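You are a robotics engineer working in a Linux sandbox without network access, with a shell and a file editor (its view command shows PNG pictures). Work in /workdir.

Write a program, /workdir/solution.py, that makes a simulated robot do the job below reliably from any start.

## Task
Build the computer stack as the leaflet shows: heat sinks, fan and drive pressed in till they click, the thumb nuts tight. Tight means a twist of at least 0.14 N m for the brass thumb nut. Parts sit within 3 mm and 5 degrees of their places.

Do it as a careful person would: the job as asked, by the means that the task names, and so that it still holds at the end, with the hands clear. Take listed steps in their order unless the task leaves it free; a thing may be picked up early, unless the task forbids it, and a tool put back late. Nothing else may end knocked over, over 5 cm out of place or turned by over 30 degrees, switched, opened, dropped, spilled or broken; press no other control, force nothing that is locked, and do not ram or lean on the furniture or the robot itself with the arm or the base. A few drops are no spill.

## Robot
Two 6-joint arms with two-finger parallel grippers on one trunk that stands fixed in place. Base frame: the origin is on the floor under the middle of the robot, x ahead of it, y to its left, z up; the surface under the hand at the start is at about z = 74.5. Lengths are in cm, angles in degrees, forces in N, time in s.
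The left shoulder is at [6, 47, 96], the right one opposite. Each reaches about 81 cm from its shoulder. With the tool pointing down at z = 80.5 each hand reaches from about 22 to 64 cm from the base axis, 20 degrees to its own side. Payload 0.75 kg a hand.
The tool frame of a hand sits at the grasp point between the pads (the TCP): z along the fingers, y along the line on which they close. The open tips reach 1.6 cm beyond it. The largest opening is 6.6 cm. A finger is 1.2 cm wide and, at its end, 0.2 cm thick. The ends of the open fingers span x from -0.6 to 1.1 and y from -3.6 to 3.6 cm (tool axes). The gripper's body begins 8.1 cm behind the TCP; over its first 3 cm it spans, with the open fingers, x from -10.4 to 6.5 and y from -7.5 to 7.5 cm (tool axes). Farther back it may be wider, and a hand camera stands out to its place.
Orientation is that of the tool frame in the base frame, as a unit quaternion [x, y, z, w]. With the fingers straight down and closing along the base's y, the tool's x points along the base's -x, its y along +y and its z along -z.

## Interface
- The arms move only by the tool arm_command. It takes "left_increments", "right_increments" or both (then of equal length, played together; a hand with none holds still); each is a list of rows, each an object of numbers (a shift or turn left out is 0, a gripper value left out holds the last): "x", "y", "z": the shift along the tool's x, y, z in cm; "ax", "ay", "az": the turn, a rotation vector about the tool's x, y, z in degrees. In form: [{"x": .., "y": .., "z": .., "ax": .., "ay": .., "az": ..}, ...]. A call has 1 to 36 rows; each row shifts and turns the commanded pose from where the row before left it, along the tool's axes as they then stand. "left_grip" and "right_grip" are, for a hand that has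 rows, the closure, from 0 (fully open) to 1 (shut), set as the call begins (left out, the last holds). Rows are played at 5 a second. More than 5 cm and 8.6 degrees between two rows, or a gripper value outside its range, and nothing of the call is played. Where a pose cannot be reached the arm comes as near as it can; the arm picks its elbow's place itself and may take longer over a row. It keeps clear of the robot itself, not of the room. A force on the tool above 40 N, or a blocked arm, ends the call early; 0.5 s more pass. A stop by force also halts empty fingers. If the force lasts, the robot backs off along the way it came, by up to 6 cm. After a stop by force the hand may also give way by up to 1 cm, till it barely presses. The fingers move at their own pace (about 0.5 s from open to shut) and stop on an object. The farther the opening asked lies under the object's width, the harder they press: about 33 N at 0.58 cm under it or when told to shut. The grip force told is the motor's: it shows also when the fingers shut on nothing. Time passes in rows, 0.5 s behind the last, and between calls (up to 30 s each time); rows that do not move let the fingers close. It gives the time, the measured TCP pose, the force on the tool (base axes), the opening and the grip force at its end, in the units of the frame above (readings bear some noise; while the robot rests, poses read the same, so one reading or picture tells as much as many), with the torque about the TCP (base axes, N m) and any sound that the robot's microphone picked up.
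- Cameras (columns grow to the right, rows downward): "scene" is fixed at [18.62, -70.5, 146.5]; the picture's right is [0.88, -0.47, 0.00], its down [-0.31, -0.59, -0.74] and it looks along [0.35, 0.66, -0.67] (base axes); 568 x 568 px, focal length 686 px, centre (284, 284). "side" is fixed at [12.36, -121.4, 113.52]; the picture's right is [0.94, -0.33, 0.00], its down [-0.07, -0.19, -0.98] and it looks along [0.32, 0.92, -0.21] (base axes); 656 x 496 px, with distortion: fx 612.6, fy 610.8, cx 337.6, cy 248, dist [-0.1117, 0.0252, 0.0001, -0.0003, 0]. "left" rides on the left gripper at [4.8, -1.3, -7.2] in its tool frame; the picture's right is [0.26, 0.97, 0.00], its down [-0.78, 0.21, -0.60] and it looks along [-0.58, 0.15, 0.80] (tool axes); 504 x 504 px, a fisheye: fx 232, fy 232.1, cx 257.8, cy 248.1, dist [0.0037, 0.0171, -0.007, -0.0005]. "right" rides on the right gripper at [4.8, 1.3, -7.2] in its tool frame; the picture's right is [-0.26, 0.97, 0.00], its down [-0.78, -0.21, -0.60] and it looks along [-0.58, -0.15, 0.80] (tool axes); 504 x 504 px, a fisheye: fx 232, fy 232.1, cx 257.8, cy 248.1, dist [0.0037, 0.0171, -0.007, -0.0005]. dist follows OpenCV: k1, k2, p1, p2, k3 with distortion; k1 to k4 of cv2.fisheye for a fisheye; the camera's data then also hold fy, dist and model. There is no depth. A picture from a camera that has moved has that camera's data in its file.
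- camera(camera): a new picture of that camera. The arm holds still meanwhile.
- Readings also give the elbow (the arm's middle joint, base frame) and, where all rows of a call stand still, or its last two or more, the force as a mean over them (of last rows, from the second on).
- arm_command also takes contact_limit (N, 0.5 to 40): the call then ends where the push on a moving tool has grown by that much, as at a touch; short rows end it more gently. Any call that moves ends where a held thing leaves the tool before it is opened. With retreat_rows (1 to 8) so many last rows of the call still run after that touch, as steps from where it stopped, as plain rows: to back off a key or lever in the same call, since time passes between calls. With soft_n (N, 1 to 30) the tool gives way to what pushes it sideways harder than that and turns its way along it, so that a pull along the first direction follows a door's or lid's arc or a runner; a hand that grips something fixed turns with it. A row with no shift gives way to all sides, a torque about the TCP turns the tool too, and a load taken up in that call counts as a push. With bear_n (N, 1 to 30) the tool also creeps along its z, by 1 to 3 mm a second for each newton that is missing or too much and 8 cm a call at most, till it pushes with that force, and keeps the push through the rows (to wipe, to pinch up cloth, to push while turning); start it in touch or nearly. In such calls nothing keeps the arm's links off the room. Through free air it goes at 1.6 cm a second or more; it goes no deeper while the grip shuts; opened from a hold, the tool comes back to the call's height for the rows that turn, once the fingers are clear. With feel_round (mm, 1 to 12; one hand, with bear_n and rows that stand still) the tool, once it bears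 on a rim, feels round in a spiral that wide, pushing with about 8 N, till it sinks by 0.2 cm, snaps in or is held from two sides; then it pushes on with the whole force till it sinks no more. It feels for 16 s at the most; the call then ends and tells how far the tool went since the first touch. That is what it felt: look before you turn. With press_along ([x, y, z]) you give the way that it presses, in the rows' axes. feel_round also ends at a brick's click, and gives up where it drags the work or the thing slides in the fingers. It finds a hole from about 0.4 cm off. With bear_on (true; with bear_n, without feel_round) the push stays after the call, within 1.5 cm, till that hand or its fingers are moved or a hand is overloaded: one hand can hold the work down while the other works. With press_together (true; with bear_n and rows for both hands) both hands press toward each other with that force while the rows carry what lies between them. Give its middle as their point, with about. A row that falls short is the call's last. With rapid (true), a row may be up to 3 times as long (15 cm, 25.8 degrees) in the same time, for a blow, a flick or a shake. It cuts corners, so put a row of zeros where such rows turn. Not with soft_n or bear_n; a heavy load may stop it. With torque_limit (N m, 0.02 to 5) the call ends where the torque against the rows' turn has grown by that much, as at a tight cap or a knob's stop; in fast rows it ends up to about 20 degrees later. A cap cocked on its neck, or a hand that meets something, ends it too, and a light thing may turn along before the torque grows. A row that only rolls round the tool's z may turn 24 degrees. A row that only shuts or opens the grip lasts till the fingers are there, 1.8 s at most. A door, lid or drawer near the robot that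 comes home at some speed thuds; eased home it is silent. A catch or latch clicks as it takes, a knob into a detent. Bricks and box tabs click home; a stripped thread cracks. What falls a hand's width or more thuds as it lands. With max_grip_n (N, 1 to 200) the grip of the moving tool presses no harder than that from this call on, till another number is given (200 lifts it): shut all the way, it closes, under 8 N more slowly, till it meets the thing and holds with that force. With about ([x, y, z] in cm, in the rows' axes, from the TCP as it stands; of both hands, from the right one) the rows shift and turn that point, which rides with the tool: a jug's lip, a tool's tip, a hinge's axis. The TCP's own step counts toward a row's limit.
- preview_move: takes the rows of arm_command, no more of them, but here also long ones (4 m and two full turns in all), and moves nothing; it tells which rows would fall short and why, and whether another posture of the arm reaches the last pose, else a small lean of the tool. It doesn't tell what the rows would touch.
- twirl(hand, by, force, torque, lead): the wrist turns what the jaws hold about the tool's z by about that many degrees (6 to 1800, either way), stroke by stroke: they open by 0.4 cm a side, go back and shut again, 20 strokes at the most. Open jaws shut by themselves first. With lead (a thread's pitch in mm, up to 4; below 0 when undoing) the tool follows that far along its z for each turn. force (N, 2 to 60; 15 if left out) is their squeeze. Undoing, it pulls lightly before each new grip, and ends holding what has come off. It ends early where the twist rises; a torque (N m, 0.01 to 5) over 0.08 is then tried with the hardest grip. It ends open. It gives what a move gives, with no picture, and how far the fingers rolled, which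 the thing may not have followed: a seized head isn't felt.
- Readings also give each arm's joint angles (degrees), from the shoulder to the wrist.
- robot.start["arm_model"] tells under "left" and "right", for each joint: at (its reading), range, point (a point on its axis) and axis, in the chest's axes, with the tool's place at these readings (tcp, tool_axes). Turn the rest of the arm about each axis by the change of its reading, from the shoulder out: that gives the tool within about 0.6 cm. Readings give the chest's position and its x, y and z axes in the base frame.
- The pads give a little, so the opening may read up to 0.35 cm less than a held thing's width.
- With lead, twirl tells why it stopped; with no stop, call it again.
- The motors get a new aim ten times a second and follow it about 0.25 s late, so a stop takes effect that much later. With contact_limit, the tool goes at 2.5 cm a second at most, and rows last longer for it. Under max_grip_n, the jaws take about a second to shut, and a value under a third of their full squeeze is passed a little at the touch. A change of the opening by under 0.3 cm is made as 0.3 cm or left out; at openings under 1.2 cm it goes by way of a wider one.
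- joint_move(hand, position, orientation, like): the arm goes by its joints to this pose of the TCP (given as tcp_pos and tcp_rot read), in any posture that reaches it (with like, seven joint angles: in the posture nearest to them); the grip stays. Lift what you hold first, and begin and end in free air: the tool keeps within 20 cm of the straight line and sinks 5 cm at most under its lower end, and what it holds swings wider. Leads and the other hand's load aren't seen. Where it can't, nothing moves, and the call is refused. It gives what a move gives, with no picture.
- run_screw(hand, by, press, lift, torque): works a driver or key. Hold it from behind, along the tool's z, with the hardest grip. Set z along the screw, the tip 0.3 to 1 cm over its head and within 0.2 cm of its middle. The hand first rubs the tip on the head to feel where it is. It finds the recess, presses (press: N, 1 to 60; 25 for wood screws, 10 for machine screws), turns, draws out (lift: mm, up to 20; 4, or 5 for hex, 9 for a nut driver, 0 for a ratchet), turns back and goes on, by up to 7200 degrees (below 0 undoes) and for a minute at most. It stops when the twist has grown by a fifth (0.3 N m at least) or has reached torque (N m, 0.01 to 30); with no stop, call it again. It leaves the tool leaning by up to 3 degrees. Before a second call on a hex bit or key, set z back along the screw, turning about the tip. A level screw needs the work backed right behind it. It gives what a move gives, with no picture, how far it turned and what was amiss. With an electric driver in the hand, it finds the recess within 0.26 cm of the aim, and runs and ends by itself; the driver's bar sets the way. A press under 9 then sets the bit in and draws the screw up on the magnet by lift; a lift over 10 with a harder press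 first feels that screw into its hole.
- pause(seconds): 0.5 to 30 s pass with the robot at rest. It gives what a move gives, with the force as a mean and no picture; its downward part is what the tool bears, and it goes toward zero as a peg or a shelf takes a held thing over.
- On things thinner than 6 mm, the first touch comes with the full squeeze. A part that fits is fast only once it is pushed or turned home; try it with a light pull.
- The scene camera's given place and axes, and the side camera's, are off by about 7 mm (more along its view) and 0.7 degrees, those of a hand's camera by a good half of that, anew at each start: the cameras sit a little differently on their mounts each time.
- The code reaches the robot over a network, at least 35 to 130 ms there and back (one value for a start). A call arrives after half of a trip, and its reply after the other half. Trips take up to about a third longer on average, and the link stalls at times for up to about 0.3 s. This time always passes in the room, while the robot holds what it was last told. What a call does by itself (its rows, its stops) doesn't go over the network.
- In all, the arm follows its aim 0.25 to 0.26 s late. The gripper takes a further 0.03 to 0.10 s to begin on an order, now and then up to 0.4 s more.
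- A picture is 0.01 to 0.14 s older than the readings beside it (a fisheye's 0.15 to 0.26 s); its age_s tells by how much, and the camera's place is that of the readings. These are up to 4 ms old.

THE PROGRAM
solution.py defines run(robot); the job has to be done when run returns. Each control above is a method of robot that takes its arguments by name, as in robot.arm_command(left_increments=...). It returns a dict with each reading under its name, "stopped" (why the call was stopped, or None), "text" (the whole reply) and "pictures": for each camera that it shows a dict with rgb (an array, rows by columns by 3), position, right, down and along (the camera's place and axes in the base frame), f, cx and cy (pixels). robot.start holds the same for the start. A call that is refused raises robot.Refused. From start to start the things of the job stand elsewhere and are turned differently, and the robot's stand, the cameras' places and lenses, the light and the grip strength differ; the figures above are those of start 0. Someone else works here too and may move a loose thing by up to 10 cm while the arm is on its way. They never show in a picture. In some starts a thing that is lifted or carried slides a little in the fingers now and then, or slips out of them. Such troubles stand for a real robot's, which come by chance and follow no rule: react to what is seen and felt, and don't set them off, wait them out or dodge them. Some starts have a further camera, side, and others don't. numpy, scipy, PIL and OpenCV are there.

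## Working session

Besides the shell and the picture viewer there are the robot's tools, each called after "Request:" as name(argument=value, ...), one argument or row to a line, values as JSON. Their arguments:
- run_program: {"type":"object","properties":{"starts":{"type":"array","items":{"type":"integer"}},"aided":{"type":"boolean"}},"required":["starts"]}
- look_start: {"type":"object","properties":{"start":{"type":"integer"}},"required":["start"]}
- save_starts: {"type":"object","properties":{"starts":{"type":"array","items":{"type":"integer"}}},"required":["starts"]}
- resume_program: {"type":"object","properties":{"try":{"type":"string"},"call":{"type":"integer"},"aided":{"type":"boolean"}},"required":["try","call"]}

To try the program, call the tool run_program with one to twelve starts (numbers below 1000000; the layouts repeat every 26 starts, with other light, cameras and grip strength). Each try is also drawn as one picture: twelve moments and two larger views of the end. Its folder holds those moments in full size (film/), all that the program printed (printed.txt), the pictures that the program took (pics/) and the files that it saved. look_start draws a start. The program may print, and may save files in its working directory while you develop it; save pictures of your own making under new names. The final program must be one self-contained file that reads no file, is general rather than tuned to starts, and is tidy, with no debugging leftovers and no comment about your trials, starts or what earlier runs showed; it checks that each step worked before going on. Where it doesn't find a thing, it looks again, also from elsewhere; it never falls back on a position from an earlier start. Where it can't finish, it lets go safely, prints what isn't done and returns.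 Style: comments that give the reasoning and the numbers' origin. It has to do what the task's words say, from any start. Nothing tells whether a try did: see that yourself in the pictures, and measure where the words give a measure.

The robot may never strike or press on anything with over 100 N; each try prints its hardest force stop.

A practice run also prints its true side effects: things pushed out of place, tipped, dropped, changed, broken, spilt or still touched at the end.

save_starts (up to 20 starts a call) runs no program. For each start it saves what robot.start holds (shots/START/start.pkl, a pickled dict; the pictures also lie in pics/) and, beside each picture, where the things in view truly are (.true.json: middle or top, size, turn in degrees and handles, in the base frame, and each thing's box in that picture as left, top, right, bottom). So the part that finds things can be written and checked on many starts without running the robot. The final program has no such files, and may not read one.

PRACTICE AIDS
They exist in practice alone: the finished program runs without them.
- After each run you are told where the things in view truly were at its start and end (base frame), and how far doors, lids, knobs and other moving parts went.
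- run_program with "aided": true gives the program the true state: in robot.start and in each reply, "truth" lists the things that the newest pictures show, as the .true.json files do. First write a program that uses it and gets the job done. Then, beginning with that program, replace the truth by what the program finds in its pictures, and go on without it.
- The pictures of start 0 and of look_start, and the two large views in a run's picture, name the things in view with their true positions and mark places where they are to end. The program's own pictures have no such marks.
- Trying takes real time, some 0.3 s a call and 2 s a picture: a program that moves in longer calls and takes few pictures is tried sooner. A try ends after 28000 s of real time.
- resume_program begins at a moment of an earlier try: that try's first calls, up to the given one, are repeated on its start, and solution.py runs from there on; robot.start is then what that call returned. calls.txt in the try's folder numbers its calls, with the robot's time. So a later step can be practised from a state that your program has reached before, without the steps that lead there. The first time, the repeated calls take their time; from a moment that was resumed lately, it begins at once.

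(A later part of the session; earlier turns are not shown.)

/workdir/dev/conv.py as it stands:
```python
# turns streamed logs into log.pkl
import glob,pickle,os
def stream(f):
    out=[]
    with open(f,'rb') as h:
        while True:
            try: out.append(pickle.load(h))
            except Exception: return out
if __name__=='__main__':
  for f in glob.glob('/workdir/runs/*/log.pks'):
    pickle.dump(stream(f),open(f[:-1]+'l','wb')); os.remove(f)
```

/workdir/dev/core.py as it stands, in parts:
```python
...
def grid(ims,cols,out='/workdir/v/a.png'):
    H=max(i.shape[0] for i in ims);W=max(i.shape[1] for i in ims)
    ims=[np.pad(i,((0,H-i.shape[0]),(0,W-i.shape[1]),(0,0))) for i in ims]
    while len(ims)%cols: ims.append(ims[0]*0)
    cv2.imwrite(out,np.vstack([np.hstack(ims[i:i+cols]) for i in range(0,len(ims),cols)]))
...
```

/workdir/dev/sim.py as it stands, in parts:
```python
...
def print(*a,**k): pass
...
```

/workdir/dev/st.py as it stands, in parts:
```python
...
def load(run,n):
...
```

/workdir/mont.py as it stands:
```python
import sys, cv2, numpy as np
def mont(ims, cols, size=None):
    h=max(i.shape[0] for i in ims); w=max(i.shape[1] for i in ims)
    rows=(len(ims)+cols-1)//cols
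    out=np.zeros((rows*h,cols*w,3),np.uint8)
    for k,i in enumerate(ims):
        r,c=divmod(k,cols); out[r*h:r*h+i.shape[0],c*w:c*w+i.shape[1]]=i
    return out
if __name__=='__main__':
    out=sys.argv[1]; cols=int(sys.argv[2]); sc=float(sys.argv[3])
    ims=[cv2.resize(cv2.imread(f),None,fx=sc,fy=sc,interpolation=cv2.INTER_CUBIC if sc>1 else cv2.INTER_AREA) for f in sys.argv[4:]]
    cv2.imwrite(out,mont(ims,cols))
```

Request:
run_program(
  starts=[54,56,60,61,62,63,64,66,67,68,69],
  aided=true,
)

```text
start 54: the program ran to its end; ended at 789 s after 476 calls; force stops 0; side effects: none; picture: runs/029_start54/film.png
truly, at the start (base frame, cm): stack frame middle [51.7, 20.3, 78.2], turned -93.0 degrees; main board middle [37.6, 51.3, 75.4], turned -93.0 degrees; add-on board middle [51.7, 39.1, 76.2], turned -86.0 degrees; vented top panel middle [60.9, 39.7, 75.8], turned -86.0 degrees; long spacer middle [37.8, 25.7, 76.0], turned 84.0 degrees; short spacer middle [54.0, -14.7, 75.6], turned 126.0 degrees; long spacer middle [33.5, -9.0, 76.0], turned 88.0 degrees; short spacer middle [64.8, 18.6, 75.6], turned 104.0 degrees; long spacer middle [41.0, 14.5, 76.0], turned -14.0 degrees; short spacer middle [40.5, 10.6, 75.6], turned -132.0 degrees; long spacer middle [52.4, 2.0, 76.6], turned 66.0 degrees; short spacer middle [55.4, 0.0, 76.2], turned 89.0 degrees; large heat sink middle [42.4, 29.0, 75.3], turned -112.0 degrees; small heat sink middle [31.7, 10.7, 75.2], turned 72.0 degrees; small fan middle [30.4, 32.0, 75.1], turned -68.0 degrees; finned drive middle [61.6, 11.7, 75.1], turned 26.0 degrees
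truly, at the end (base frame, cm): stack frame middle [50.3, 22.2, 78.2], turned -101.0 degrees; main board middle [50.2, 22.2, 77.1], turned -101.0 degrees; add-on board middle [50.2, 22.3, 79.1], turned -101.0 degrees; vented top panel middle [60.9, 39.7, 75.8], turned -86.0 degrees; long spacer middle [49.2, 28.1, 77.1], turned 15.0 degrees; short spacer middle [47.1, 17.2, 79.8], turned 84.0 degrees; long spacer middle [53.5, 27.3, 77.1], turned -146.0 degrees; short spacer middle [53.4, 27.3, 79.8], turned -167.0 degrees; long spacer middle [47.0, 17.1, 77.1], turned 166.0 degrees; short spacer middle [49.1, 28.2, 79.8], turned 80.0 degrees; long spacer middle [51.4, 16.3, 77.1], turned 17.0 degrees; short spacer middle [34.8, 7.6, 75.2], turned 104.0 degrees; large heat sink middle [51.4, 23.0, 77.3], turned 169.0 degrees; small heat sink middle [49.8, 19.0, 77.2], turned 169.0 degrees; small fan middle [50.6, 24.5, 79.3], turned 79.0 degrees; finned drive middle [49.7, 19.6, 79.3], turned 79.0 degrees
short spacer: the short spacer isn't where it was
short spacer: the short spacer can't be reached
short spacer: the short spacer can't be reached
short spacer: the short spacer can't be reached
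short spacer: the short spacer can't be reached
short spacer: the short spacer can't be reached
short spacer: the short spacer can't be reached
short spacer: the short spacer can't be reached
not done: short spacer, top panel, thumb nut, thumb nut, thumb nut, thumb nut
calls 477 sim 789 real 766 cpu 109 mem 259

start 56: the program ran to its end; ended at 1939 s after 1121 calls; force stops 0; side effects: none; picture: runs/029_start56/film.png
truly, at the start (base frame, cm): stack frame middle [51.1, 10.3, 78.2], turned 99.0 degrees; main board middle [39.9, 19.0, 76.5], turned 66.0 degrees; add-on board middle [46.3, 35.0, 76.2], turned -69.0 degrees; vented top panel middle [54.9, 38.3, 75.8], turned -69.0 degrees; long spacer middle [61.4, -17.8, 76.0], turned 40.0 degrees; short spacer middle [43.3, 5.8, 75.6], turned 61.0 degrees; long spacer middle [38.2, 6.0, 76.0], turned -27.0 degrees; short spacer middle [40.5, -21.6, 75.6], turned -61.0 degrees; long spacer middle [59.8, 12.6, 76.0], turned 85.0 degrees; short spacer middle [61.7, -23.0, 75.6], turned 85.0 degrees; long spacer middle [41.1, -16.9, 76.0], turned 42.0 degrees; short spacer middle [48.7, -24.3, 75.6], turned -96.0 degrees; large heat sink middle [29.0, -5.9, 75.3], turned 3.0 degrees; small heat sink middle [42.1, -13.4, 75.2], turned -106.0 degrees; small fan middle [37.6, 21.0, 75.1], turned -86.0 degrees; finned drive middle [37.5, 10.8, 75.1], turned -68.0 degrees
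truly, at the end (base frame, cm): stack frame middle [45.1, 18.5, 78.2], turned 7.0 degrees; main board middle [45.1, 18.4, 77.1], turned 7.0 degrees; add-on board middle [45.0, 18.4, 79.1], turned 7.0 degrees; vented top panel middle [45.1, 18.5, 81.1], turned -173.0 degrees; long spacer middle [39.2, 19.9, 77.1], turned -89.0 degrees; short spacer middle [39.8, 15.6, 79.8], turned -53.0 degrees; long spacer middle [39.8, 15.6, 77.1], turned -97.0 degrees; short spacer middle [50.9, 16.9, 79.8], turned -23.0 degrees; long spacer middle [50.4, 21.3, 77.1], turned 164.0 degrees; short spacer middle [39.3, 20.0, 79.8], turned -23.0 degrees; long spacer middle [50.9, 16.9, 77.1], turned 93.0 degrees; short spacer middle [50.4, 21.3, 79.8], turned 4.0 degrees; large heat sink middle [43.9, 19.3, 77.3], turned -83.0 degrees; small heat sink middle [48.2, 19.0, 77.2], turned -173.0 degrees; small fan middle [42.8, 18.1, 79.4], turned 97.0 degrees; finned drive middle [47.7, 18.7, 79.4], turned 7.0 degrees
thumb nut: the frame isn't where it was
thumb nut: the frame isn't where it was
calls 1122 sim 1939 real 1769 cpu 230 mem 277

start 60: the program ran to its end; ended at 2635 s after 1452 calls; force stops 0; side effects: none; picture: runs/029_start60/film.png
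truly, at the start (base frame, cm): stack frame middle [53.2, 4.9, 78.2], turned -80.0 degrees; main board middle [39.3, 7.9, 76.2], turned -86.0 degrees; add-on board middle [45.6, 24.3, 76.2], turned -93.0 degrees; vented top panel middle [54.8, 23.9, 75.8], turned -93.0 degrees; long spacer middle [45.3, 13.2, 76.0], turned -178.0 degrees; short spacer middle [38.3, -24.4, 75.6], turned -91.0 degrees; long spacer middle [55.7, -7.4, 76.0], turned 145.0 degrees; short spacer middle [28.8, 13.3, 75.6], turned -45.0 degrees; long spacer middle [48.9, -19.4, 76.6], turned 91.0 degrees; short spacer middle [57.0, -20.6, 75.6], turned 141.0 degrees; long spacer middle [44.0, 0.8, 76.0], turned 111.0 degrees; short spacer middle [49.1, -10.4, 75.6], turned -10.0 degrees; large heat sink middle [36.3, -0.3, 75.3], turned 116.0 degrees; small heat sink middle [45.1, -5.5, 75.2], turned -77.0 degrees; small fan middle [29.6, -13.7, 75.1], turned 176.0 degrees; finned drive middle [40.4, 13.6, 75.1], turned 65.0 degrees
truly, at the end (base frame, cm): stack frame middle [41.1, 10.2, 78.2], turned -168.0 degrees; main board middle [41.1, 10.1, 77.1], turned -168.0 degrees; add-on board middle [41.1, 10.2, 79.1], turned -168.0 degrees; vented top panel middle [41.0, 10.2, 81.1], turned -168.0 degrees; long spacer middle [46.1, 13.5, 77.1], turned -90.0 degrees; short spacer middle [47.0, 9.2, 79.8], turned -33.0 degrees; long spacer middle [36.0, 6.8, 77.1], turned 95.0 degrees; short spacer middle [46.1, 13.4, 79.8], turned 131.0 degrees; long spacer middle [47.0, 9.1, 77.1], turned 163.0 degrees; short spacer middle [36.0, 6.9, 79.8], turned 94.0 degrees; long spacer middle [35.2, 11.1, 77.1], turned -135.0 degrees; short spacer middle [35.1, 11.2, 79.8], turned -103.0 degrees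; large heat sink middle [42.2, 9.3, 77.3], turned 102.0 degrees; small heat sink middle [38.0, 9.3, 77.2], turned -168.0 degrees; small fan middle [43.3, 10.7, 79.4], turned -78.0 degrees; finned drive middle [38.4, 9.6, 79.4], turned -168.0 degrees
large heat sink: the large heat sink didn't click
large heat sink: the frame isn't where it was
thumb nut: the frame isn't where it was
calls 1453 sim 2635 real 2366 cpu 493 mem 268

start 61: the program ran to its end; ended at 1694 s after 959 calls; force stops 0; side effects: none; picture: runs/029_start61/film.png
truly, at the start (base frame, cm): stack frame middle [49.5, 10.0, 78.2], turned -90.0 degrees; main board middle [36.4, 23.4, 75.4], turned -13.0 degrees; add-on board middle [41.3, 36.0, 76.2], turned -92.0 degrees; vented top panel middle [50.5, 35.8, 75.8], turned -92.0 degrees; long spacer middle [29.5, -17.9, 76.0], turned -94.0 degrees; short spacer middle [51.5, -12.6, 76.2], turned -172.0 degrees; long spacer middle [58.3, 20.9, 76.0], turned -126.0 degrees; short spacer middle [38.6, -12.7, 75.6], turned -124.0 degrees; long spacer middle [70.8, -19.7, 76.0], turned 101.0 degrees; short spacer middle [59.9, -7.3, 75.6], turned 168.0 degrees; long spacer middle [28.8, -14.1, 76.0], turned 175.0 degrees; short spacer middle [55.7, -15.0, 75.6], turned -126.0 degrees; large heat sink middle [41.8, 7.8, 75.3], turned 1.0 degrees; small heat sink middle [41.5, -17.6, 75.2], turned -79.0 degrees; small fan middle [58.8, 0.2, 75.1], turned -161.0 degrees; finned drive middle [36.7, 6.4, 75.1], turned -19.0 degrees
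truly, at the end (base frame, cm): stack frame middle [47.5, 17.8, 78.2], turned -108.0 degrees; main board middle [47.5, 17.8, 77.1], turned -108.0 degrees; add-on board middle [47.5, 17.8, 79.1], turned -108.0 degrees; vented top panel middle [47.5, 17.8, 81.1], turned -108.0 degrees; long spacer middle [51.3, 22.4, 77.1], turned 2.0 degrees; short spacer middle [43.7, 13.1, 79.8], turned 136.0 degrees; long spacer middle [47.1, 23.8, 77.1], turned 135.0 degrees; short spacer middle [47.1, 23.8, 79.8], turned -4.0 degrees; long spacer middle [47.9, 11.9, 77.1], turned 65.0 degrees; short spacer middle [47.8, 11.8, 79.8], turned 165.0 degrees; long spacer middle [43.7, 13.1, 77.1], turned 110.0 degrees; short spacer middle [51.3, 22.4, 79.8], turned -29.0 degrees; large heat sink middle [48.8, 18.5, 77.3], turned 72.0 degrees; small heat sink middle [46.7, 14.7, 77.2], turned 72.0 degrees; small fan middle [48.2, 20.0, 79.4], turned 72.0 degrees; finned drive middle [46.6, 15.3, 79.4], turned -108.0 degrees
calls 960 sim 1694 real 1529 cpu 161 mem 272

start 62: the program ran to its end; ended at 1581 s after 944 calls; force stops 0; side effects: none; picture: runs/029_start62/film.png
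truly, at the start (base frame, cm): stack frame middle [47.1, 28.7, 78.2], turned -91.0 degrees; main board middle [30.2, 37.9, 75.4], turned 162.0 degrees; add-on board middle [38.1, 50.8, 76.2], turned -79.0 degrees; vented top panel middle [47.2, 52.5, 75.8], turned -79.0 degrees; long spacer middle [35.7, 2.8, 76.6], turned 52.0 degrees; short spacer middle [51.6, -8.5, 75.6], turned 142.0 degrees; long spacer middle [58.3, -8.1, 76.0], turned 48.0 degrees; short spacer middle [26.5, 18.4, 75.6], turned -18.0 degrees; long spacer middle [27.0, 1.8, 76.0], turned -85.0 degrees; short spacer middle [30.8, 18.7, 75.6], turned 74.0 degrees; long spacer middle [50.5, 16.4, 76.0], turned -23.0 degrees; short spacer middle [59.1, 4.6, 75.6], turned -146.0 degrees; large heat sink middle [59.1, 24.5, 75.3], turned 32.0 degrees; small heat sink middle [59.0, -2.7, 75.2], turned 150.0 degrees; small fan middle [38.9, 20.1, 75.1], turned -97.0 degrees; finned drive middle [38.2, 31.1, 75.1], turned 8.0 degrees
truly, at the end (base frame, cm): stack frame middle [46.0, 29.3, 78.2], turned -112.0 degrees; main board middle [46.0, 29.3, 77.1], turned -112.0 degrees; add-on board middle [46.0, 29.3, 79.1], turned -113.0 degrees; vented top panel middle [46.0, 29.3, 81.1], turned -113.0 degrees; long spacer middle [50.2, 33.6, 77.1], turned -130.0 degrees; short spacer middle [50.1, 33.6, 79.8], turned -30.0 degrees; long spacer middle [46.0, 23.3, 77.1], turned 28.0 degrees; short spacer middle [46.1, 35.3, 79.8], turned 112.0 degrees; long spacer middle [46.1, 35.3, 77.1], turned -159.0 degrees; short spacer middle [41.8, 24.9, 79.8], turned -98.0 degrees; long spacer middle [41.9, 24.9, 77.1], turned 137.0 degrees; short spacer middle [45.9, 23.2, 79.8], turned 131.0 degrees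; large heat sink middle [47.3, 29.8, 77.3], turned 158.0 degrees; small heat sink middle [44.9, 26.2, 77.2], turned -112.0 degrees; small fan middle [46.9, 31.4, 79.4], turned 157.0 degrees; finned drive middle [45.0, 26.8, 79.4], turned -113.0 degrees
drive: the frame isn't where it was
calls 945 sim 1581 real 1509 cpu 137 mem 259

start 63: the program ran to its end; ended at 162 s after 53 calls; force stops 0; side effects: none; picture: runs/029_start63/film.png
truly, at the start (base frame, cm): stack frame middle [43.3, 10.3, 78.2], turned -74.0 degrees; main board middle [25.0, 12.1, 76.7], turned -43.0 degrees; add-on board middle [38.0, 28.8, 76.2], turned -89.0 degrees; vented top panel middle [47.2, 29.0, 75.8], turned -89.0 degrees; long spacer middle [59.0, -3.6, 76.0], turned -115.0 degrees; short spacer middle [28.5, -1.1, 75.6], turned -167.0 degrees; long spacer middle [55.5, -2.0, 76.0], turned -134.0 degrees; short spacer middle [56.8, 6.4, 75.6], turned 0.0 degrees; long spacer middle [63.4, -8.9, 76.0], turned 20.0 degrees; short spacer middle [25.8, -19.1, 75.6], turned -150.0 degrees; long spacer middle [36.9, -22.9, 76.0], turned 73.0 degrees; short spacer middle [41.3, -3.4, 75.6], turned -99.0 degrees; large heat sink middle [30.4, -8.7, 75.3], turned 165.0 degrees; small heat sink middle [57.4, -25.3, 75.2], turned 75.0 degrees; small fan middle [26.8, 13.7, 75.1], turned -116.0 degrees; finned drive middle [58.2, 18.2, 75.1], turned 56.0 degrees
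truly, at the end (base frame, cm): stack frame middle [41.5, 12.5, 78.2], turned -74.0 degrees; main board middle [25.0, 12.1, 76.7], turned -43.0 degrees; add-on board middle [38.0, 28.8, 76.2], turned -89.0 degrees; vented top panel middle [47.2, 29.0, 75.8], turned -89.0 degrees; long spacer middle [59.0, -3.6, 76.0], turned -115.0 degrees; short spacer middle [28.5, -1.1, 75.6], turned -167.0 degrees; long spacer middle [55.5, -2.0, 76.0], turned -134.0 degrees; short spacer middle [56.8, 6.4, 75.6], turned 0.0 degrees; long spacer middle [63.4, -8.9, 76.0], turned 20.0 degrees; short spacer middle [25.8, -19.1, 75.6], turned -150.0 degrees; long spacer middle [36.9, -22.9, 76.0], turned 73.0 degrees; short spacer middle [41.3, -3.4, 75.6], turned -99.0 degrees; large heat sink middle [30.4, -8.7, 75.3], turned 165.0 degrees; small heat sink middle [57.4, -25.3, 75.2], turned 75.0 degrees; small fan middle [26.8, 13.7, 75.1], turned -116.0 degrees; finned drive middle [58.2, 18.2, 75.1], turned 56.0 degrees
main board: the main board can't be reached
main board: the main board can't be reached
main board: the main board can't be reached
main board: the main board can't be reached
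main board: the main board can't be reached
main board: the main board can't be reached
main board: the main board can't be reached
main board: the main board can't be reached
not done: main board, large heat sink, small heat sink, long spacer, long spacer, long spacer, long spacer, add-on board, fan, drive, short spacer, short spacer, short spacer, short spacer, top panel, thumb nut, thumb nut, thumb nut, thumb nut
calls 54 sim 162 real 342 cpu 79 mem 265

start 64: the program ran to its end; ended at 1743 s after 1068 calls; force stops 0; side effects: none; picture: runs/029_start64/film.png
truly, at the start (base frame, cm): stack frame middle [44.7, 6.2, 78.2], turned -179.0 degrees; main board middle [32.4, 22.3, 75.4], turned 69.0 degrees; add-on board middle [52.2, 36.8, 76.2], turned -86.0 degrees; vented top panel middle [61.4, 37.5, 75.8], turned -86.0 degrees; long spacer middle [27.1, -12.4, 76.0], turned -17.0 degrees; short spacer middle [35.0, -13.3, 75.6], turned -39.0 degrees; long spacer middle [29.5, 1.3, 76.0], turned 147.0 degrees; short spacer middle [35.1, -16.8, 75.6], turned 67.0 degrees; long spacer middle [32.2, 5.5, 76.0], turned -133.0 degrees; short spacer middle [52.7, 16.6, 75.6], turned -141.0 degrees; long spacer middle [58.4, 6.7, 76.0], turned -112.0 degrees; short spacer middle [55.2, 11.2, 75.6], turned -18.0 degrees; large heat sink middle [61.9, 12.9, 75.3], turned -18.0 degrees; small heat sink middle [46.7, 17.8, 75.2], turned -37.0 degrees; small fan middle [44.6, 23.5, 75.1], turned -8.0 degrees; finned drive middle [41.4, 15.7, 75.1], turned 17.0 degrees
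truly, at the end (base frame, cm): stack frame middle [39.3, 16.4, 78.2], turned 98.0 degrees; main board middle [39.3, 16.3, 77.1], turned 98.0 degrees; add-on board middle [39.3, 16.4, 79.1], turned 98.0 degrees; vented top panel middle [39.3, 16.4, 81.1], turned 98.0 degrees; long spacer middle [37.9, 10.4, 77.1], turned -52.0 degrees; short spacer middle [40.6, 22.3, 79.8], turned 142.0 degrees; long spacer middle [40.6, 22.2, 77.1], turned -129.0 degrees; short spacer middle [37.9, 10.6, 79.8], turned 62.0 degrees; long spacer middle [42.3, 11.1, 77.1], turned 103.0 degrees; short spacer middle [42.3, 11.1, 79.8], turned -22.0 degrees; long spacer middle [36.3, 21.5, 77.1], turned 38.0 degrees; short spacer middle [36.3, 21.6, 79.8], turned 128.0 degrees; large heat sink middle [38.4, 15.2, 77.3], turned -172.0 degrees; small heat sink middle [38.6, 19.5, 77.2], turned -172.0 degrees; small fan middle [39.6, 14.1, 79.4], turned 98.0 degrees; finned drive middle [38.9, 19.1, 79.4], turned 98.0 degrees
short spacer: the frame isn't where it was
short spacer: the frame isn't where it was
short spacer: the frame isn't where it was
short spacer: the frame isn't where it was
short spacer: the frame isn't where it was
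thumb nut: the thumb nut isn't between the fingers
calls 1069 sim 1743 real 1624 cpu 195 mem 262

start 66: the program ran to its end; ended at 1106 s after 693 calls; force stops 0; side effects: none; picture: runs/029_start66/film.png
truly, at the start (base frame, cm): stack frame middle [36.7, 8.0, 78.2], turned 105.0 degrees; main board middle [28.2, 28.1, 76.8], turned 0.0 degrees; add-on board middle [39.9, 31.1, 76.2], turned -89.0 degrees; vented top panel middle [49.1, 31.2, 75.8], turned -89.0 degrees; long spacer middle [53.9, -0.1, 76.0], turned -70.0 degrees; short spacer middle [37.4, -3.0, 75.6], turned 22.0 degrees; long spacer middle [27.5, 8.1, 76.0], turned 164.0 degrees; short spacer middle [61.7, -22.3, 75.6], turned -85.0 degrees; long spacer middle [49.3, -0.3, 76.0], turned 105.0 degrees; short spacer middle [37.4, -10.1, 75.6], turned 119.0 degrees; long spacer middle [38.8, -29.0, 76.0], turned -36.0 degrees; short spacer middle [44.8, -16.5, 76.2], turned 132.0 degrees; large heat sink middle [32.3, -18.5, 75.3], turned 138.0 degrees; small heat sink middle [25.6, -27.4, 75.2], turned 108.0 degrees; small fan middle [53.3, 5.4, 75.1], turned -170.0 degrees; finned drive middle [52.5, 17.0, 75.1], turned 20.0 degrees
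truly, at the end (base frame, cm): stack frame middle [36.6, 8.2, 78.2], turned 105.0 degrees; main board middle [36.6, 8.1, 77.1], turned 105.0 degrees; add-on board middle [36.7, 8.1, 79.1], turned 105.0 degrees; vented top panel middle [36.5, 8.2, 81.1], turned -75.0 degrees; long spacer middle [33.0, 13.0, 77.1], turned 145.0 degrees; short spacer middle [40.1, 3.3, 79.8], turned -129.0 degrees; long spacer middle [40.2, 3.3, 77.1], turned 134.0 degrees; short spacer middle [33.0, 13.0, 79.8], turned 160.0 degrees; long spacer middle [36.0, 2.2, 77.1], turned 121.0 degrees; short spacer middle [37.3, 14.1, 79.8], turned -105.0 degrees; long spacer middle [37.3, 14.1, 77.1], turned 129.0 degrees; short spacer middle [36.0, 2.1, 79.8], turned 131.0 degrees; large heat sink middle [35.8, 6.9, 77.3], turned -74.0 degrees; small heat sink middle [35.5, 11.2, 77.2], turned 105.0 degrees; small fan middle [37.3, 5.9, 79.3], turned -165.0 degrees; finned drive middle [36.0, 10.8, 79.3], turned -75.0 degrees
top panel: the top panel is caught above its place
top panel: the top panel isn't where it was
top panel: the top panel is caught above its place
top panel: the top panel is caught above its place
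top panel: the top panel isn't where it was
top panel: the top panel isn't where it was
top panel: the top panel is caught above its place
top panel: the top panel is caught above its place
not done: top panel, thumb nut, thumb nut, thumb nut, thumb nut
calls 694 sim 1106 real 1102 cpu 156 mem 262

start 67: the program ran to its end; ended at 1728 s after 1110 calls; force stops 0; side effects: none; picture: runs/029_start67/film.png
truly, at the start (base frame, cm): stack frame middle [50.9, 26.3, 78.2], turned 103.0 degrees; main board middle [39.4, 29.8, 75.4], turned 94.0 degrees; add-on board middle [52.6, 43.8, 76.2], turned -80.0 degrees; vented top panel middle [61.7, 45.4, 75.8], turned -80.0 degrees; long spacer middle [38.5, -9.7, 76.0], turned 46.0 degrees; short spacer middle [59.8, 7.1, 75.6], turned -91.0 degrees; long spacer middle [42.5, -8.7, 76.0], turned -86.0 degrees; short spacer middle [44.9, 10.8, 75.6], turned 26.0 degrees; long spacer middle [28.4, -13.0, 76.0], turned 34.0 degrees; short spacer middle [41.4, -15.2, 75.6], turned 108.0 degrees; long spacer middle [50.0, 2.0, 76.6], turned 58.0 degrees; short spacer middle [28.9, -1.6, 75.6], turned -173.0 degrees; large heat sink middle [53.5, 11.4, 75.3], turned -40.0 degrees; small heat sink middle [42.4, 3.5, 75.2], turned 40.0 degrees; small fan middle [36.9, 6.6, 75.1], turned 135.0 degrees; finned drive middle [30.1, 26.6, 75.1], turned -74.0 degrees
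truly, at the end (base frame, cm): stack frame middle [49.5, 26.7, 78.2], turned 78.0 degrees; main board middle [49.5, 26.7, 77.1], turned 77.0 degrees; add-on board middle [49.5, 26.6, 79.1], turned 78.0 degrees; vented top panel middle [49.5, 26.7, 81.1], turned -103.0 degrees; long spacer middle [46.2, 21.7, 77.1], turned 0.0 degrees; short spacer middle [48.6, 32.6, 79.8], turned 19.0 degrees; long spacer middle [52.8, 31.7, 77.1], turned 33.0 degrees; short spacer middle [50.5, 20.7, 79.8], turned -18.0 degrees; long spacer middle [50.5, 20.8, 77.1], turned -6.0 degrees; short spacer middle [46.2, 21.8, 79.8], turned 86.0 degrees; long spacer middle [48.6, 32.6, 77.1], turned -178.0 degrees; short spacer middle [52.9, 31.7, 79.8], turned -150.0 degrees; large heat sink middle [48.3, 26.0, 77.3], turned 167.0 degrees; small heat sink middle [50.0, 29.9, 77.2], turned 78.0 degrees; small fan middle [49.0, 24.4, 79.4], turned 168.0 degrees; finned drive middle [50.1, 29.3, 79.4], turned 78.0 degrees
short spacer: the frame isn't where it was
short spacer: the short spacer isn't where it was
thumb nut: the thumb nut isn't where it was
calls 1111 sim 1728 real 1703 cpu 178 mem 259

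start 68: the program ran to its end; ended at 2074 s after 1282 calls; force stops 0; side effects: none; picture: runs/029_start68/film.png
truly, at the start (base frame, cm): stack frame middle [57.1, 7.4, 78.2], turned -64.0 degrees; main board middle [40.3, 17.4, 75.4], turned -146.0 degrees; add-on board middle [45.8, 32.3, 76.2], turned -83.0 degrees; vented top panel middle [54.9, 33.4, 75.8], turned -83.0 degrees; long spacer middle [48.4, -3.8, 76.0], turned 60.0 degrees; short spacer middle [34.4, -7.3, 75.6], turned -136.0 degrees; long spacer middle [40.7, -28.2, 76.0], turned 154.0 degrees; short spacer middle [39.2, 3.0, 75.6], turned 131.0 degrees; long spacer middle [59.6, -28.1, 76.0], turned 61.0 degrees; short spacer middle [63.2, -23.1, 75.6], turned -172.0 degrees; long spacer middle [57.8, -18.0, 76.0], turned 7.0 degrees; short spacer middle [60.5, -14.0, 75.6], turned 32.0 degrees; large heat sink middle [42.4, -22.6, 75.3], turned -156.0 degrees; small heat sink middle [30.6, 0.9, 75.2], turned -43.0 degrees; small fan middle [28.9, 16.3, 75.1], turned -163.0 degrees; finned drive middle [36.8, 22.6, 75.1], turned -117.0 degrees
truly, at the end (base frame, cm): stack frame middle [42.3, 10.9, 78.2], turned -79.0 degrees; main board middle [42.3, 11.0, 77.1], turned -79.0 degrees; add-on board middle [42.2, 10.9, 79.1], turned -79.0 degrees; vented top panel middle [42.2, 11.0, 81.1], turned -79.0 degrees; long spacer middle [45.4, 5.9, 77.1], turned 116.0 degrees; short spacer middle [41.1, 5.0, 79.8], turned -155.0 degrees; long spacer middle [39.0, 16.0, 77.1], turned 9.0 degrees; short spacer middle [39.0, 16.0, 79.8], turned -53.0 degrees; long spacer middle [41.1, 5.0, 77.1], turned 77.0 degrees; short spacer middle [45.4, 5.8, 79.8],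 turned -162.0 degrees; long spacer middle [43.3, 16.8, 77.1], turned 11.0 degrees; short spacer middle [43.3, 16.9, 79.8], turned 161.0 degrees; large heat sink middle [43.1, 12.1, 77.3], turned 11.0 degrees; small heat sink middle [43.1, 7.9, 77.2], turned -169.0 degrees; small fan middle [41.8, 13.2, 79.4], turned 101.0 degrees; finned drive middle [42.7, 8.3, 79.4], turned 101.0 degrees
long spacer: the long spacer has slid in the fingers
long spacer: the long spacer isn't where it was
thumb nut: the thumb nut slipped out of the fingers
thumb nut: the thumb nut isn't between the fingers
thumb nut: the thumb nut isn't between the fingers
thumb nut: the thumb nut isn't between the fingers
thumb nut: the thumb nut isn't between the fingers
thumb nut: the thumb nut isn't between the fingers
thumb nut: the thumb nut isn't between the fingers
thumb nut: the thumb nut isn't between the fingers
thumb nut: the thumb nut isn't between the fingers
not done: thumb nut
calls 1283 sim 2074 real 1910 cpu 229 mem 261

start 69: the program ran to its end; ended at 1938 s after 1177 calls; force stops 0; side effects: none; picture: runs/029_start69/film.png
truly, at the start (base frame, cm): stack frame middle [47.2, 8.6, 78.2], turned -168.0 degrees; main board middle [33.3, 21.3, 76.6], turned 158.0 degrees; add-on board middle [45.3, 23.2, 76.2], turned -86.0 degrees; vented top panel middle [54.5, 23.8, 75.8], turned -86.0 degrees; long spacer middle [27.4, 3.2, 76.0], turned -76.0 degrees; short spacer middle [43.5, -14.4, 75.6], turned 121.0 degrees; long spacer middle [66.3, -21.4, 76.0], turned -179.0 degrees; short spacer middle [58.2, 4.3, 75.6], turned 122.0 degrees; long spacer middle [52.7, -10.1, 76.0], turned 141.0 degrees; short spacer middle [29.5, -12.1, 75.6],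 turned 159.0 degrees; long spacer middle [60.2, -6.6, 76.0], turned 32.0 degrees; short spacer middle [56.3, -20.5, 75.6], turned 144.0 degrees; large heat sink middle [45.9, -8.9, 75.3], turned 155.0 degrees; small heat sink middle [40.7, 0.4, 75.2], turned 58.0 degrees; small fan middle [31.2, -20.5, 75.1], turned -1.0 degrees; finned drive middle [39.9, -5.4, 75.1], turned -130.0 degrees
truly, at the end (base frame, cm): stack frame middle [40.7, 11.7, 78.2], turned 154.0 degrees; main board middle [40.6, 11.7, 77.1], turned 154.0 degrees; add-on board middle [40.6, 11.7, 79.1], turned 154.0 degrees; vented top panel middle [40.6, 11.7, 81.1], turned 154.0 degrees; long spacer middle [46.6, 11.2, 77.1], turned -12.0 degrees; short spacer middle [46.6, 11.2, 79.8], turned -176.0 degrees; long spacer middle [34.7, 12.2, 77.1], turned 110.0 degrees; short spacer middle [44.7, 7.3, 79.8], turned 94.0 degrees; long spacer middle [36.6, 16.1, 77.1], turned -2.0 degrees; short spacer middle [36.6, 16.1, 79.8], turned -4.0 degrees; long spacer middle [44.7, 7.2, 77.1], turned -12.0 degrees; short spacer middle [34.6, 12.1, 79.8], turned 46.0 degrees; large heat sink middle [41.1, 10.3, 77.3], turned 154.0 degrees; small heat sink middle [37.7, 12.9, 77.2], turned 154.0 degrees; small fan middle [42.6, 10.6, 79.4], turned 64.0 degrees; finned drive middle [38.2, 12.8, 79.4], turned 154.0 degrees
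long spacer: the long spacer isn't where it was
fan: the fan doesn't go into its place
short spacer: the frame isn't where it was
thumb nut: the frame isn't where it was
calls 1178 sim 1938 real 1732 cpu 203 mem 260
```

```bash
cd /workdir; python dev/conv.py; n=$(grep -n "step 14" runs/029_start66/notes.txt | cut -d: -f1); tail -n +$n runs/029_start66/notes.txt | grep -vE " move |track (thumb)" | cut -c1-140 | head -90
```

```text
==> runs/029_start66/notes.txt <==
558 t935 step 14
560 t942 track top panel sup 0.84 exp 291 sur 5 True
560 t942 grasp left top panel [49.66 31.17 76.09] 0.02 0.55
562 t944 settle 1 0.06 [-0.03  0.05  0.02]
564 t947 closed 5.80 5.90 [0.01 0.04 0.02][-0.   0.1 -0.2] True
566 t949 load top panel sup 0.69 exp 273 sur 0 [0.03 0.01 0.03][ 0.2 -0.1  0.3] [0.31 0.01 1.26]
566 t949 seat top panel 0.12
568 t954 track frame sup 0.58 exp 532 sur 1 True
568 t954 load top panel sup 0.55 exp 273 sur 0 [ 0. -0. -0.][-0. -0. -0.] [0.31 0.01 1.26]
571 t960 load top panel sup 0.67 exp 273 sur 0 [-0.  0. -0.][ 0.1  0.1 -0. ] [0.31 0.01 1.26]
574 t963 settle 2 0.06 [0.03 0.04 0.09]
575 t965 gap top panel 0.15 0.17
580 t969 track frame sup 0.62 exp 407 sur 1 True
580 t969 check top panel sup 0.46 exp 277 sur 10 [0.14 0.21 0.31][-0.1 -2.5 -0.2]
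580 t969 trouble the top panel is caught above its place
582 t971 track top panel sup 0.41 exp 266 sur 6 False
582 t971 trouble the top panel isn't where it was
584 t973 track frame sup 0.65 exp 273 sur 1 True
584 t973 track top panel sup 0.75 exp 261 sur 6 True
586 t976 track top panel sup 0.46 exp 276 sur 6 True
586 t976 grasp left top panel [37.18  8.05 81.43] 0.00 2.00
589 t980 settle 2 0.07 [ 0.05 -0.05  0.17]
591 t983 closed 5.80 5.90 [0.05 0.15 0.  ][ 0.  -0.  -0.1] True
593 t984 load top panel sup 0.66 exp 274 sur 11 [-0.04  0.    0.19][-0.7 -1.6  0.4] [0.13 0.02 1.23]
593 t984 seat top panel 0.00
595 t987 track frame sup 0.58 exp 509 sur 2 True
595 t987 load top panel sup 0.59 exp 274 sur 0 [ 0.   -0.01  0.01][ 0.1 -0.2  0. ] [0.13 0.01 1.23]
598 t992 load top panel sup 0.67 exp 274 sur 0 [-0.  0. -0.][-0.2  0.1 -0. ] [0.13 0.01 1.23]
603 t997 settle 4 0.06 [0.05 0.03 0.06]
604 t999 gap top panel 0.33 0.17
606 t1000 load top panel sup 0.66 exp 274 sur 0 [-0. -0. -0.][-0.   0.2 -0. ] [0.13 0.01 1.23]
611 t1006 settle 4 0.11 [ 0.06 -0.04  0.21]
612 t1008 gap top panel -0.01 0.17
617 t1012 track frame sup 0.62 exp 407 sur 3 True
617 t1012 check top panel sup 0.52 exp 271 sur 4 [0.1  0.09 0.17][-0.1 -2.   0.6]
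617 t1012 trouble the top panel is caught above its place
619 t1014 track frame sup 0.83 exp 78 sur 1 True
619 t1014 track top panel sup 0.53 exp 256 sur 1 True
619 t1014 grasp left top panel [37.19  8.08 81.29] 0.01 1.52
623 t1019 settle 3 0.07 [-0.07  0.01  0.03]
625 t1022 closed 5.80 5.90 [0.02 0.14 0.03][-0.1 -0.   0. ] True
627 t1024 load top panel sup 0.66 exp 273 sur 3 [0.   0.   0.08][-0.4 -1.2  0.5] [0.14 0.01 1.06]
627 t1024 seat top panel 0.00
629 t1026 track frame sup 0.56 exp 502 sur 2 True
629 t1026 load top panel sup 0.57 exp 272 sur 0 [ 0. -0.  0.][ 0.3 -0.1  0. ] [0.14 0.   1.07]
632 t1031 load top panel sup 0.66 exp 273 sur 0 [-0.    0.   -0.01][-0.3  0.2 -0. ] [0.14 0.01 1.06]
634 t1033 settle 1 0.07 [ 0.01  0.04 -0.05]
635 t1035 gap top panel -0.01 0.17
640 t1039 track frame sup 0.65 exp 407 sur 4 True
640 t1039 check top panel sup 0.47 exp 276 sur 8 [0.08 0.19 0.26][ 0.  -2.8 -0.4]
640 t1039 trouble the top panel is caught above its place
642 t1041 track top panel sup 0.40 exp 275 sur 1 False
642 t1041 trouble the top panel isn't where it was
644 t1044 track frame sup 0.64 exp 277 sur 1 True
644 t1044 track top panel sup 0.76 exp 256 sur 6 True
646 t1046 track frame sup 0.84 exp 93 sur 1 True
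646 t1046 track top panel sup 0.41 exp 274 sur 6 False
646 t1046 trouble the top panel isn't where it was
648 t1049 track frame sup 0.62 exp 307 sur 2 True
648 t1049 track top panel sup 0.76 exp 257 sur 0 True
650 t1052 track frame sup 0.82 exp 79 sur 1 True
650 t1052 track top panel sup 0.46 exp 250 sur 4 True
650 t1052 grasp left top panel [37.18  8.12 81.34] 0.00 1.40
652 t1055 settle 1 0.08 [-0.   -0.08 -0.06]
654 t1058 closed 5.80 5.90 [0.02 0.09 0.03][-0.1  0.  -0.4] True
656 t1059 load top panel sup 0.67 exp 275 sur 7 [-0.05 -0.01  0.14][-0.6 -1.   0.9] [0.23 0.01 1.37]
656 t1059 seat top panel 0.00
658 t1062 track frame sup 0.56 exp 520 sur 2 True
658 t1062 load top panel sup 0.54 exp 274 sur 0 [ 0.   -0.01 -0.  ][-0.1 -0.1  0. ] [0.23 0.01 1.37]
661 t1066 load top panel sup 0.66 exp 275 sur 0 [-0.  0.  0.][ 0.   0.1 -0. ] [0.23 0.01 1.37]
664 t1070 settle 2 0.06 [0.04 0.04 0.07]
665 t1072 gap top panel -0.04 0.17
670 t1076 track frame sup 0.62 exp 407 sur 5 True
670 t1076 check top panel sup 0.52 exp 260 sur 3 [0.09 0.08 0.13][-0.5 -1.8  0.6]
670 t1076 trouble the top panel is caught above its place
672 t1078 track frame sup 0.85 exp 83 sur 1 True
672 t1078 track top panel sup 0.58 exp 252 sur 2 True
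672 t1078 grasp left top panel [37.18  8.13 81.24] 0.01 1.03
674 t1081 settle 1 0.08 [-0.05 -0.06  0.05]
676 t1084 closed 5.80 5.90 [0.   0.02 0.05][ 0.1  0.  -0. ] True
678 t1085 load top panel sup 0.66 exp 274 sur 1 [-0.02  0.01  0.06][ 0.1 -0.8  0.5] [0.22 0.01 1.16]
678 t1085 seat top panel 0.00
680 t1088 track frame sup 0.56 exp 512 sur 1 True
680 t1088 load top panel sup 0.53 exp 274 sur 0 [ 0. -0. -0.][-0. -0.  0.] [0.22 0.01 1.16]
683 t1092 load top panel sup 0.67 exp 274 sur 0 [-0.  0.  0.][ 0.1  0.1 -0. ] [0.22 0.01 1.16]
685 t1095 settle 1 0.02 [ 0.01 -0.01 -0.08]
686 t1096 gap top panel -0.00 0.17
691 t1101 track frame sup 0.62 exp 407 sur 2 True
691 t1101 check top panel sup 0.49 exp 271 sur 5 [0.09 0.09 0.18][-0.5 -2.2  0.7]tail: cannot open '1142' for reading: No such file or directory
```

```bash
cd /workdir && n=$(grep -n "step 18" runs/029_start68/notes.txt | head -1 | cut -d: -f1); tail -n +$n runs/029_start68/notes.txt | grep -vE " move |track (thumb)" | cut -c1-140 | head -70
```

```text
999 t1697 step 18
1002 t1710 grasp right thumb nut [ 31.88 -17.46  75.1 ] 6.00 0.02
1006 t1714 closed 1.79 1.90 [-0.02  0.04  0.05][-0.  0. -0.] True
1008 t1716 load thumb nut sup 0.77 exp 22 sur 1 [-0.13 -0.04  0.13][-0.7 -0.1 -0. ] [ 0.18 -0.02  2.13]
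1010 t1719 load thumb nut sup 0.78 exp 22 sur 0 [-0.01 -0.01  0.01][-0.1  0.  -0. ] [ 0.18 -0.02  2.14]
1010 t1719 rest right thumb nut [29.5 -3.5 74.5] 0.02
1019 t1737 track frame sup 0.52 exp 291 sur 1 True
1019 t1737 grasp left thumb nut [29.48 -3.46 75.1 ] 0.00 0.00
1023 t1744 closed 1.76 1.90 [-0.02 -0.    0.03][ 0.1 -0.1 -0.1] True
1025 t1745 load thumb nut sup 0.59 exp 21 sur 0 [-0.06  0.02  0.01][ 0.2  0.4 -0. ] [0.12 0.01 2.12]
1025 t1745 seat thumb nut 0.42
1027 t1749 track frame sup 0.68 exp 284 sur 1 True
1027 t1749 load thumb nut sup 0.84 exp 23 sur 1 [-0.09  0.04  0.14][ 0.7 -0.  -0. ] [0.03 0.03 2.27]
1029 t1758 track frame sup 0.61 exp 392 sur 5 True
1029 t1758 load thumb nut sup 0.76 exp 23 sur 0 [-0.02  0.    0.03][0.1 0.2 0. ] [0.02 0.03 2.29]
1032 t1762 settle 2 0.02 [ 0.01 -0.01  0.08]
1033 t1764 gap thumb nut 0.12 0.50
1034 t1768 gap roll [45.82  7.25 83.66] -159.50 0.02 1.76
1039 t1772 track frame sup 0.58 exp 531 sur 1 True
1039 t1772 check thumb nut sup 0.68 exp 40 sur 1 [-0.07 -0.07  0.1 ][ 0.5  0.3 -0. ]
1045 t1791 check nut sup 0.61 exp 40 sur 1 [-0.04  0.08 -0.06][-0. -0. -0.]
1048 t1795 centred [45.85  7.27 81.64] [ 0.06 -0.05  2.07]
1050 t1802 gap roll [45.77  7.26 83.75] -159.60 0.05 1.78
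1053 t1807 check nut sup 0.51 exp 40 sur 1 [ 0.04 -0.12 -0.07][-0. -0.  0.]
1054 t1808 centred [45.89  7.16 81.6 ] [ 0.04 -0.09  2.27]
1056 t1813 gap roll [45.95  7.2  83.73] -159.70 0.00 1.78
1059 t1818 check nut sup 0.47 exp 40 sur 1 [ 0.09  0.04 -0.05][-0. -0.  0.]
1059 t1818 centred [45.98  7.19 81.55] [ 0.01 -0.01  2.2 ]
1061 t1823 gap roll [46.    7.16 83.67] -159.30 0.02 1.76
1064 t1829 check nut sup 0.47 exp 40 sur 1 [ 0.03 -0.04 -0.05][-0. -0.  0.]
1067 t1832 centred [46.01  7.15 81.51] [ 0.01 -0.04  2.26]
1069 t1837 gap roll [46.06  7.22 83.8 ] -159.80 0.06 1.79
1072 t1842 check nut sup 0.41 exp 40 sur 0 [ 0.11 -0.   -0.03][-0. -0. -0.]
1072 t1842 centred [46.12  7.15 81.46] [0.06 0.01 2.32]
1074 t1847 gap roll [46.07  7.19 83.68] -159.30 -0.01 1.76
1077 t1852 check nut sup 0.36 exp 40 sur 0 [ 0.07 -0.03  0.01][ 0. -0. -0.]
1077 t1852 check nut sup 0.36 exp 40 sur 0 [ 0.07 -0.03  0.01][-0. -0. -0.]
1077 t1852 centred [46.19  7.12 81.42] [ 0.08 -0.06  2.23]
1079 t1856 call arm_command stopped in row 7 (left hand): the torque grew by the amount asked; the commanded pose is now the measured one st
1079 t1856 gap roll [46.08  7.2  83.61] 38.60 -0.08 1.76
1082 t1860 check nut sup 0.32 exp 40 sur 0 [0.03 0.1  0.01][-0.  0. -0.]
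1082 t1860 check nut sup 0.30 exp 40 sur 0 [ 0.01 -0.01 -0.  ][-0.  0. -0.]
1087 t1865 trouble the thumb nut isn't between the fingers
1088 t1865 track frame sup 0.61 exp 685 sur 2 True
1088 t1865 check thumb nut sup 0.67 exp 34 sur 2 [-0.04  0.03 -0.23][ 0.2 -0.2 -0. ]
1093 t1871 check nut sup 0.40 exp 40 sur 1 [ 0.14  0.01 -0.02][-0.  0.  0.]
1094 t1873 centred [46.19  7.12 81.4 ] [ 0.35 -0.05  2.17]
1099 t1878 gap wrench [0.19 0.15 0.13 0.2 ] [46.21  7.66 83.42] 1.77
1102 t1881 check nut sup 0.33 exp 34 sur 0 [-0.07 -0.05 -0.01][-0. -0. -0.]
1102 t1881 check nut sup 0.33 exp 34 sur 0 [-0.06 -0.05 -0.01][-0. -0. -0.]
1105 t1884 centred [46.12  7.08 81.4 ] [ 0.42 -0.06  2.09]
1110 t1889 gap wrench [0.23 0.15 0.06 0.22] [45.9   7.32 83.66] 1.77
1113 t1892 check nut sup 0.32 exp 40 sur 1 [-0.18 -0.09 -0.01][ 0. -0.  0.]
1113 t1892 check nut sup 0.32 exp 40 sur 0 [-0.2  -0.09 -0.02][-0.  0. -0.]
1118 t1897 trouble the thumb nut isn't between the fingers
1119 t1897 track frame sup 0.62 exp 683 sur 2 True
1119 t1897 check thumb nut sup 0.51 exp 40 sur 1 [ 0.    0.05 -0.16][-0.1 -0.1 -0. ]
1124 t1903 check nut sup 0.42 exp 40 sur 0 [ 0.13 -0.02 -0.01][-0.  0.  0.]
1125 t1905 centred [45.95  7.01 81.41] [ 0.39 -0.01  2.21]
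1130 t1910 gap wrench [0.22 0.16 0.05 0.23] [45.93  7.44 83.56] 1.76
1133 t1912 check nut sup 0.37 exp 37 sur 0 [-0.09 -0.07 -0.01][-0. -0. -0.]
1133 t1912 check nut sup 0.37 exp 37 sur 0 [-0.09 -0.07 -0.01][-0. -0. -0.]
1137 t1917 centred [45.86  6.94 81.41] [0.37 0.04 2.06]
1142 t1922 gap wrench [0.21 0.18 0.09 0.12] [45.45  7.13 83.66] 1.76
1145 t1925 check nut sup 0.30 exp 40 sur 4 [-0.34 -0.25 -0.01][ 0. -0.  0.]
1145 t1925 check nut sup 0.30 exp 40 sur 1 [-0.4  -0.26 -0.03][ 0. -0. -0.]
1150 t1930 trouble the thumb nut isn't between the fingers
1151 t1930 track frame sup 0.63 exp 685 sur 1 True
1151 t1930 check thumb nut sup 0.52 exp 40 sur 1 [ 0.03  0.05 -0.11][-0.3 -0.1 -0. ]
1156 t1936 check nut sup 0.42 exp 40 sur 1 [ 0.11 -0.07 -0.03][-0.  0. -0.]
```

```bash
cd /workdir && n=$(grep -n "step 13" runs/029_start54/notes.txt | head -1 | cut -d: -f1); tail -n +$n runs/029_start54/notes.txt | grep -vE "track (thumb)" | cut -c1-140 | head -50
```

```text
450 t738 step 13
451 t743 move left [0.2  0.11 0.46] 0.00 [5.3, -0.8, 1.0] 6.55
452 t749 move right [0.07 0.21 0.37] 0.00 [-11.8, -12.4, 1.4] 6.60
453 t749 track short spacer sup 0.58 exp 60 sur 16 True
453 t749 grasp right short spacer [56.14 -0.01 76.12] 9.22 32.99
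454 t750 move right [-0.08  0.03 -0.38] 0.00 [15.6, 15.0, -4.2] 2.60
455 t751 move right [-0.    0.13  0.33] 0.00 [0.1, 0.4, 3.5] 2.60
456 t753 move right [0.08 0.18 0.2 ] 0.00 [-11.4, -11.4, 4.3] 2.60
457 t754 move right [0.16 0.1  0.44] 0.00 [2.7, 3.2, 1.9] 2.60
458 t755 move right [0.16 0.08 0.2 ] 0.00 [1.1, 2.1, 2.5] 2.60
459 t756 closed 1.25 1.40 [0.04 0.01 0.02][-0.   0.1 -0. ] True
460 t758 move right [ 0.09 -0.03 -0.31] 0.00 [14.5, 13.3, -5.8] 1.25
461 t758 load short spacer sup 0.68 exp 34 sur 1 [-0.   -0.08 -0.15][-1.3  0.4  0.8] [ 1.15 -0.01  2.13]
462 t761 move right [ 0.31 -0.14  0.11] 0.00 [-9.3, -15.7, 3.4] 1.25
463 t761 load short spacer sup 0.77 exp 34 sur 0 [ 0.01  0.   -0.02][ 0.   0.3 -0. ] [ 1.17 -0.01  2.11]
463 t761 track frame sup 0.71 exp 144 sur 6 True
463 t761 rest right short spacer [44.5 10.  74.5] 0.13
464 t763 move right [ 0.29 -0.03  0.13] 0.00 [6.4, 9.5, -0.6] 1.25
465 t765 move right [0.11 0.06 0.17] 0.00 [-4.2, -7.4, 2.6] 1.25
466 t766 move right [ 0.05 -0.09  0.12] 0.00 [-1.9, -4.4, 4.2] 1.25
467 t767 move right [-0. -0.  0.] 0.00 [5.9, 9.7, -1.3] 1.25
469 t770 move right [-0.03  0.01 -0.38] 0.00 [0.2, 1.1, -5.8] 2.45
470 t775 move right [-0.15  0.04 -0.08] 0.00 [5.0, 3.5, 1.3] 2.45
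471 t780 move left [-0.25  0.08 -0.27] 0.00 [1.9, -2.0, 3.8] 6.55
472 t780 track frame sup 0.65 exp 457 sur 4 True
472 t780 track short spacer sup 0.00 exp 60 sur 0 False
472 t780 trouble the short spacer isn't where it was
473 t782 move left [-0.13 -0.17 -0.26] 0.00 [8.3, -9.6, -1.6] 6.55
474 t782 track frame sup 0.71 exp 805 sur 3 True
474 t782 track short spacer sup 0.01 exp 60 sur 0 False
474 t782 new short spacer sup 0.80 exp 56 sur 1 0.90 47.80 [34.17  7.21 74.97]
474 t782 trouble the short spacer can't be reached
474 t782 trouble the short spacer can't be reached
474 t782 trouble the short spacer can't be reached
474 t782 trouble the short spacer can't be reached
474 t782 trouble the short spacer can't be reached
474 t782 trouble the short spacer can't be reached
474 t782 trouble the short spacer can't be reached
474 t782 step 13
475 t788 move left [0.13 0.12 0.41] 0.00 [6.0, -1.0, 2.2] 6.55
476 t789 move right [ 0.01  0.03 -0.34] 0.00 [-4.6, -0.3, -3.3] 2.45
```

```bash
cd /workdir && python - <<'E'
exec(open('dev/core.py').read())
import glob
fs=[f for f in sorted(glob.glob('runs/029_start68/fits/*check_nut.jpg')) if int(f.split('/')[-1][:4]) in (1045,1059,1072,1082,1093,1113,1145,1156)]
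grid([cv2.imread(f) for f in fs],4)
L=pickle.load(open('runs/029_start54/log.pkl','rb'))
for n in (463,472,474):
    print(n,[(t['name'],t['centre'],t['tilt'],t['yaw']) for t in L[n][2]['truth'] if 'short' in t['name'] and t['centre'][2]<79.5])
for n in range(464,472): print(n,L[n][2]['time'],L[n][2]['right_tcp_pos'],L[n][2]['right_grip_width'],L[n][2].get('heard'))
E
```

```text
463 [('short spacer', [44.2, 9.8, 79.2], 1, 89.0)]
472 [('short spacer', [34.8, 7.6, 75.2], 90, 104.0)]
474 [('short spacer', [34.8, 7.6, 75.2], 90, 104.0)]
464 763.1 [43.72, 10.56, 80.6] 1.25 None
465 764.6 [43.51, 10.67, 77.63] 1.25 None
466 766.4 [43.44, 10.53, 76.94] 1.25 None
467 767.4 [43.44, 10.53, 76.94] 1.25 None
468 768.4 [43.4, 10.52, 76.92] 2.45 None
469 769.9 [43.46, 10.5, 80.07] 2.45 None
470 775.4 [24.16, -38.43, 99.94] 2.45 None
471 780.0 [24.12, -38.51, 99.94] 2.45 None
```

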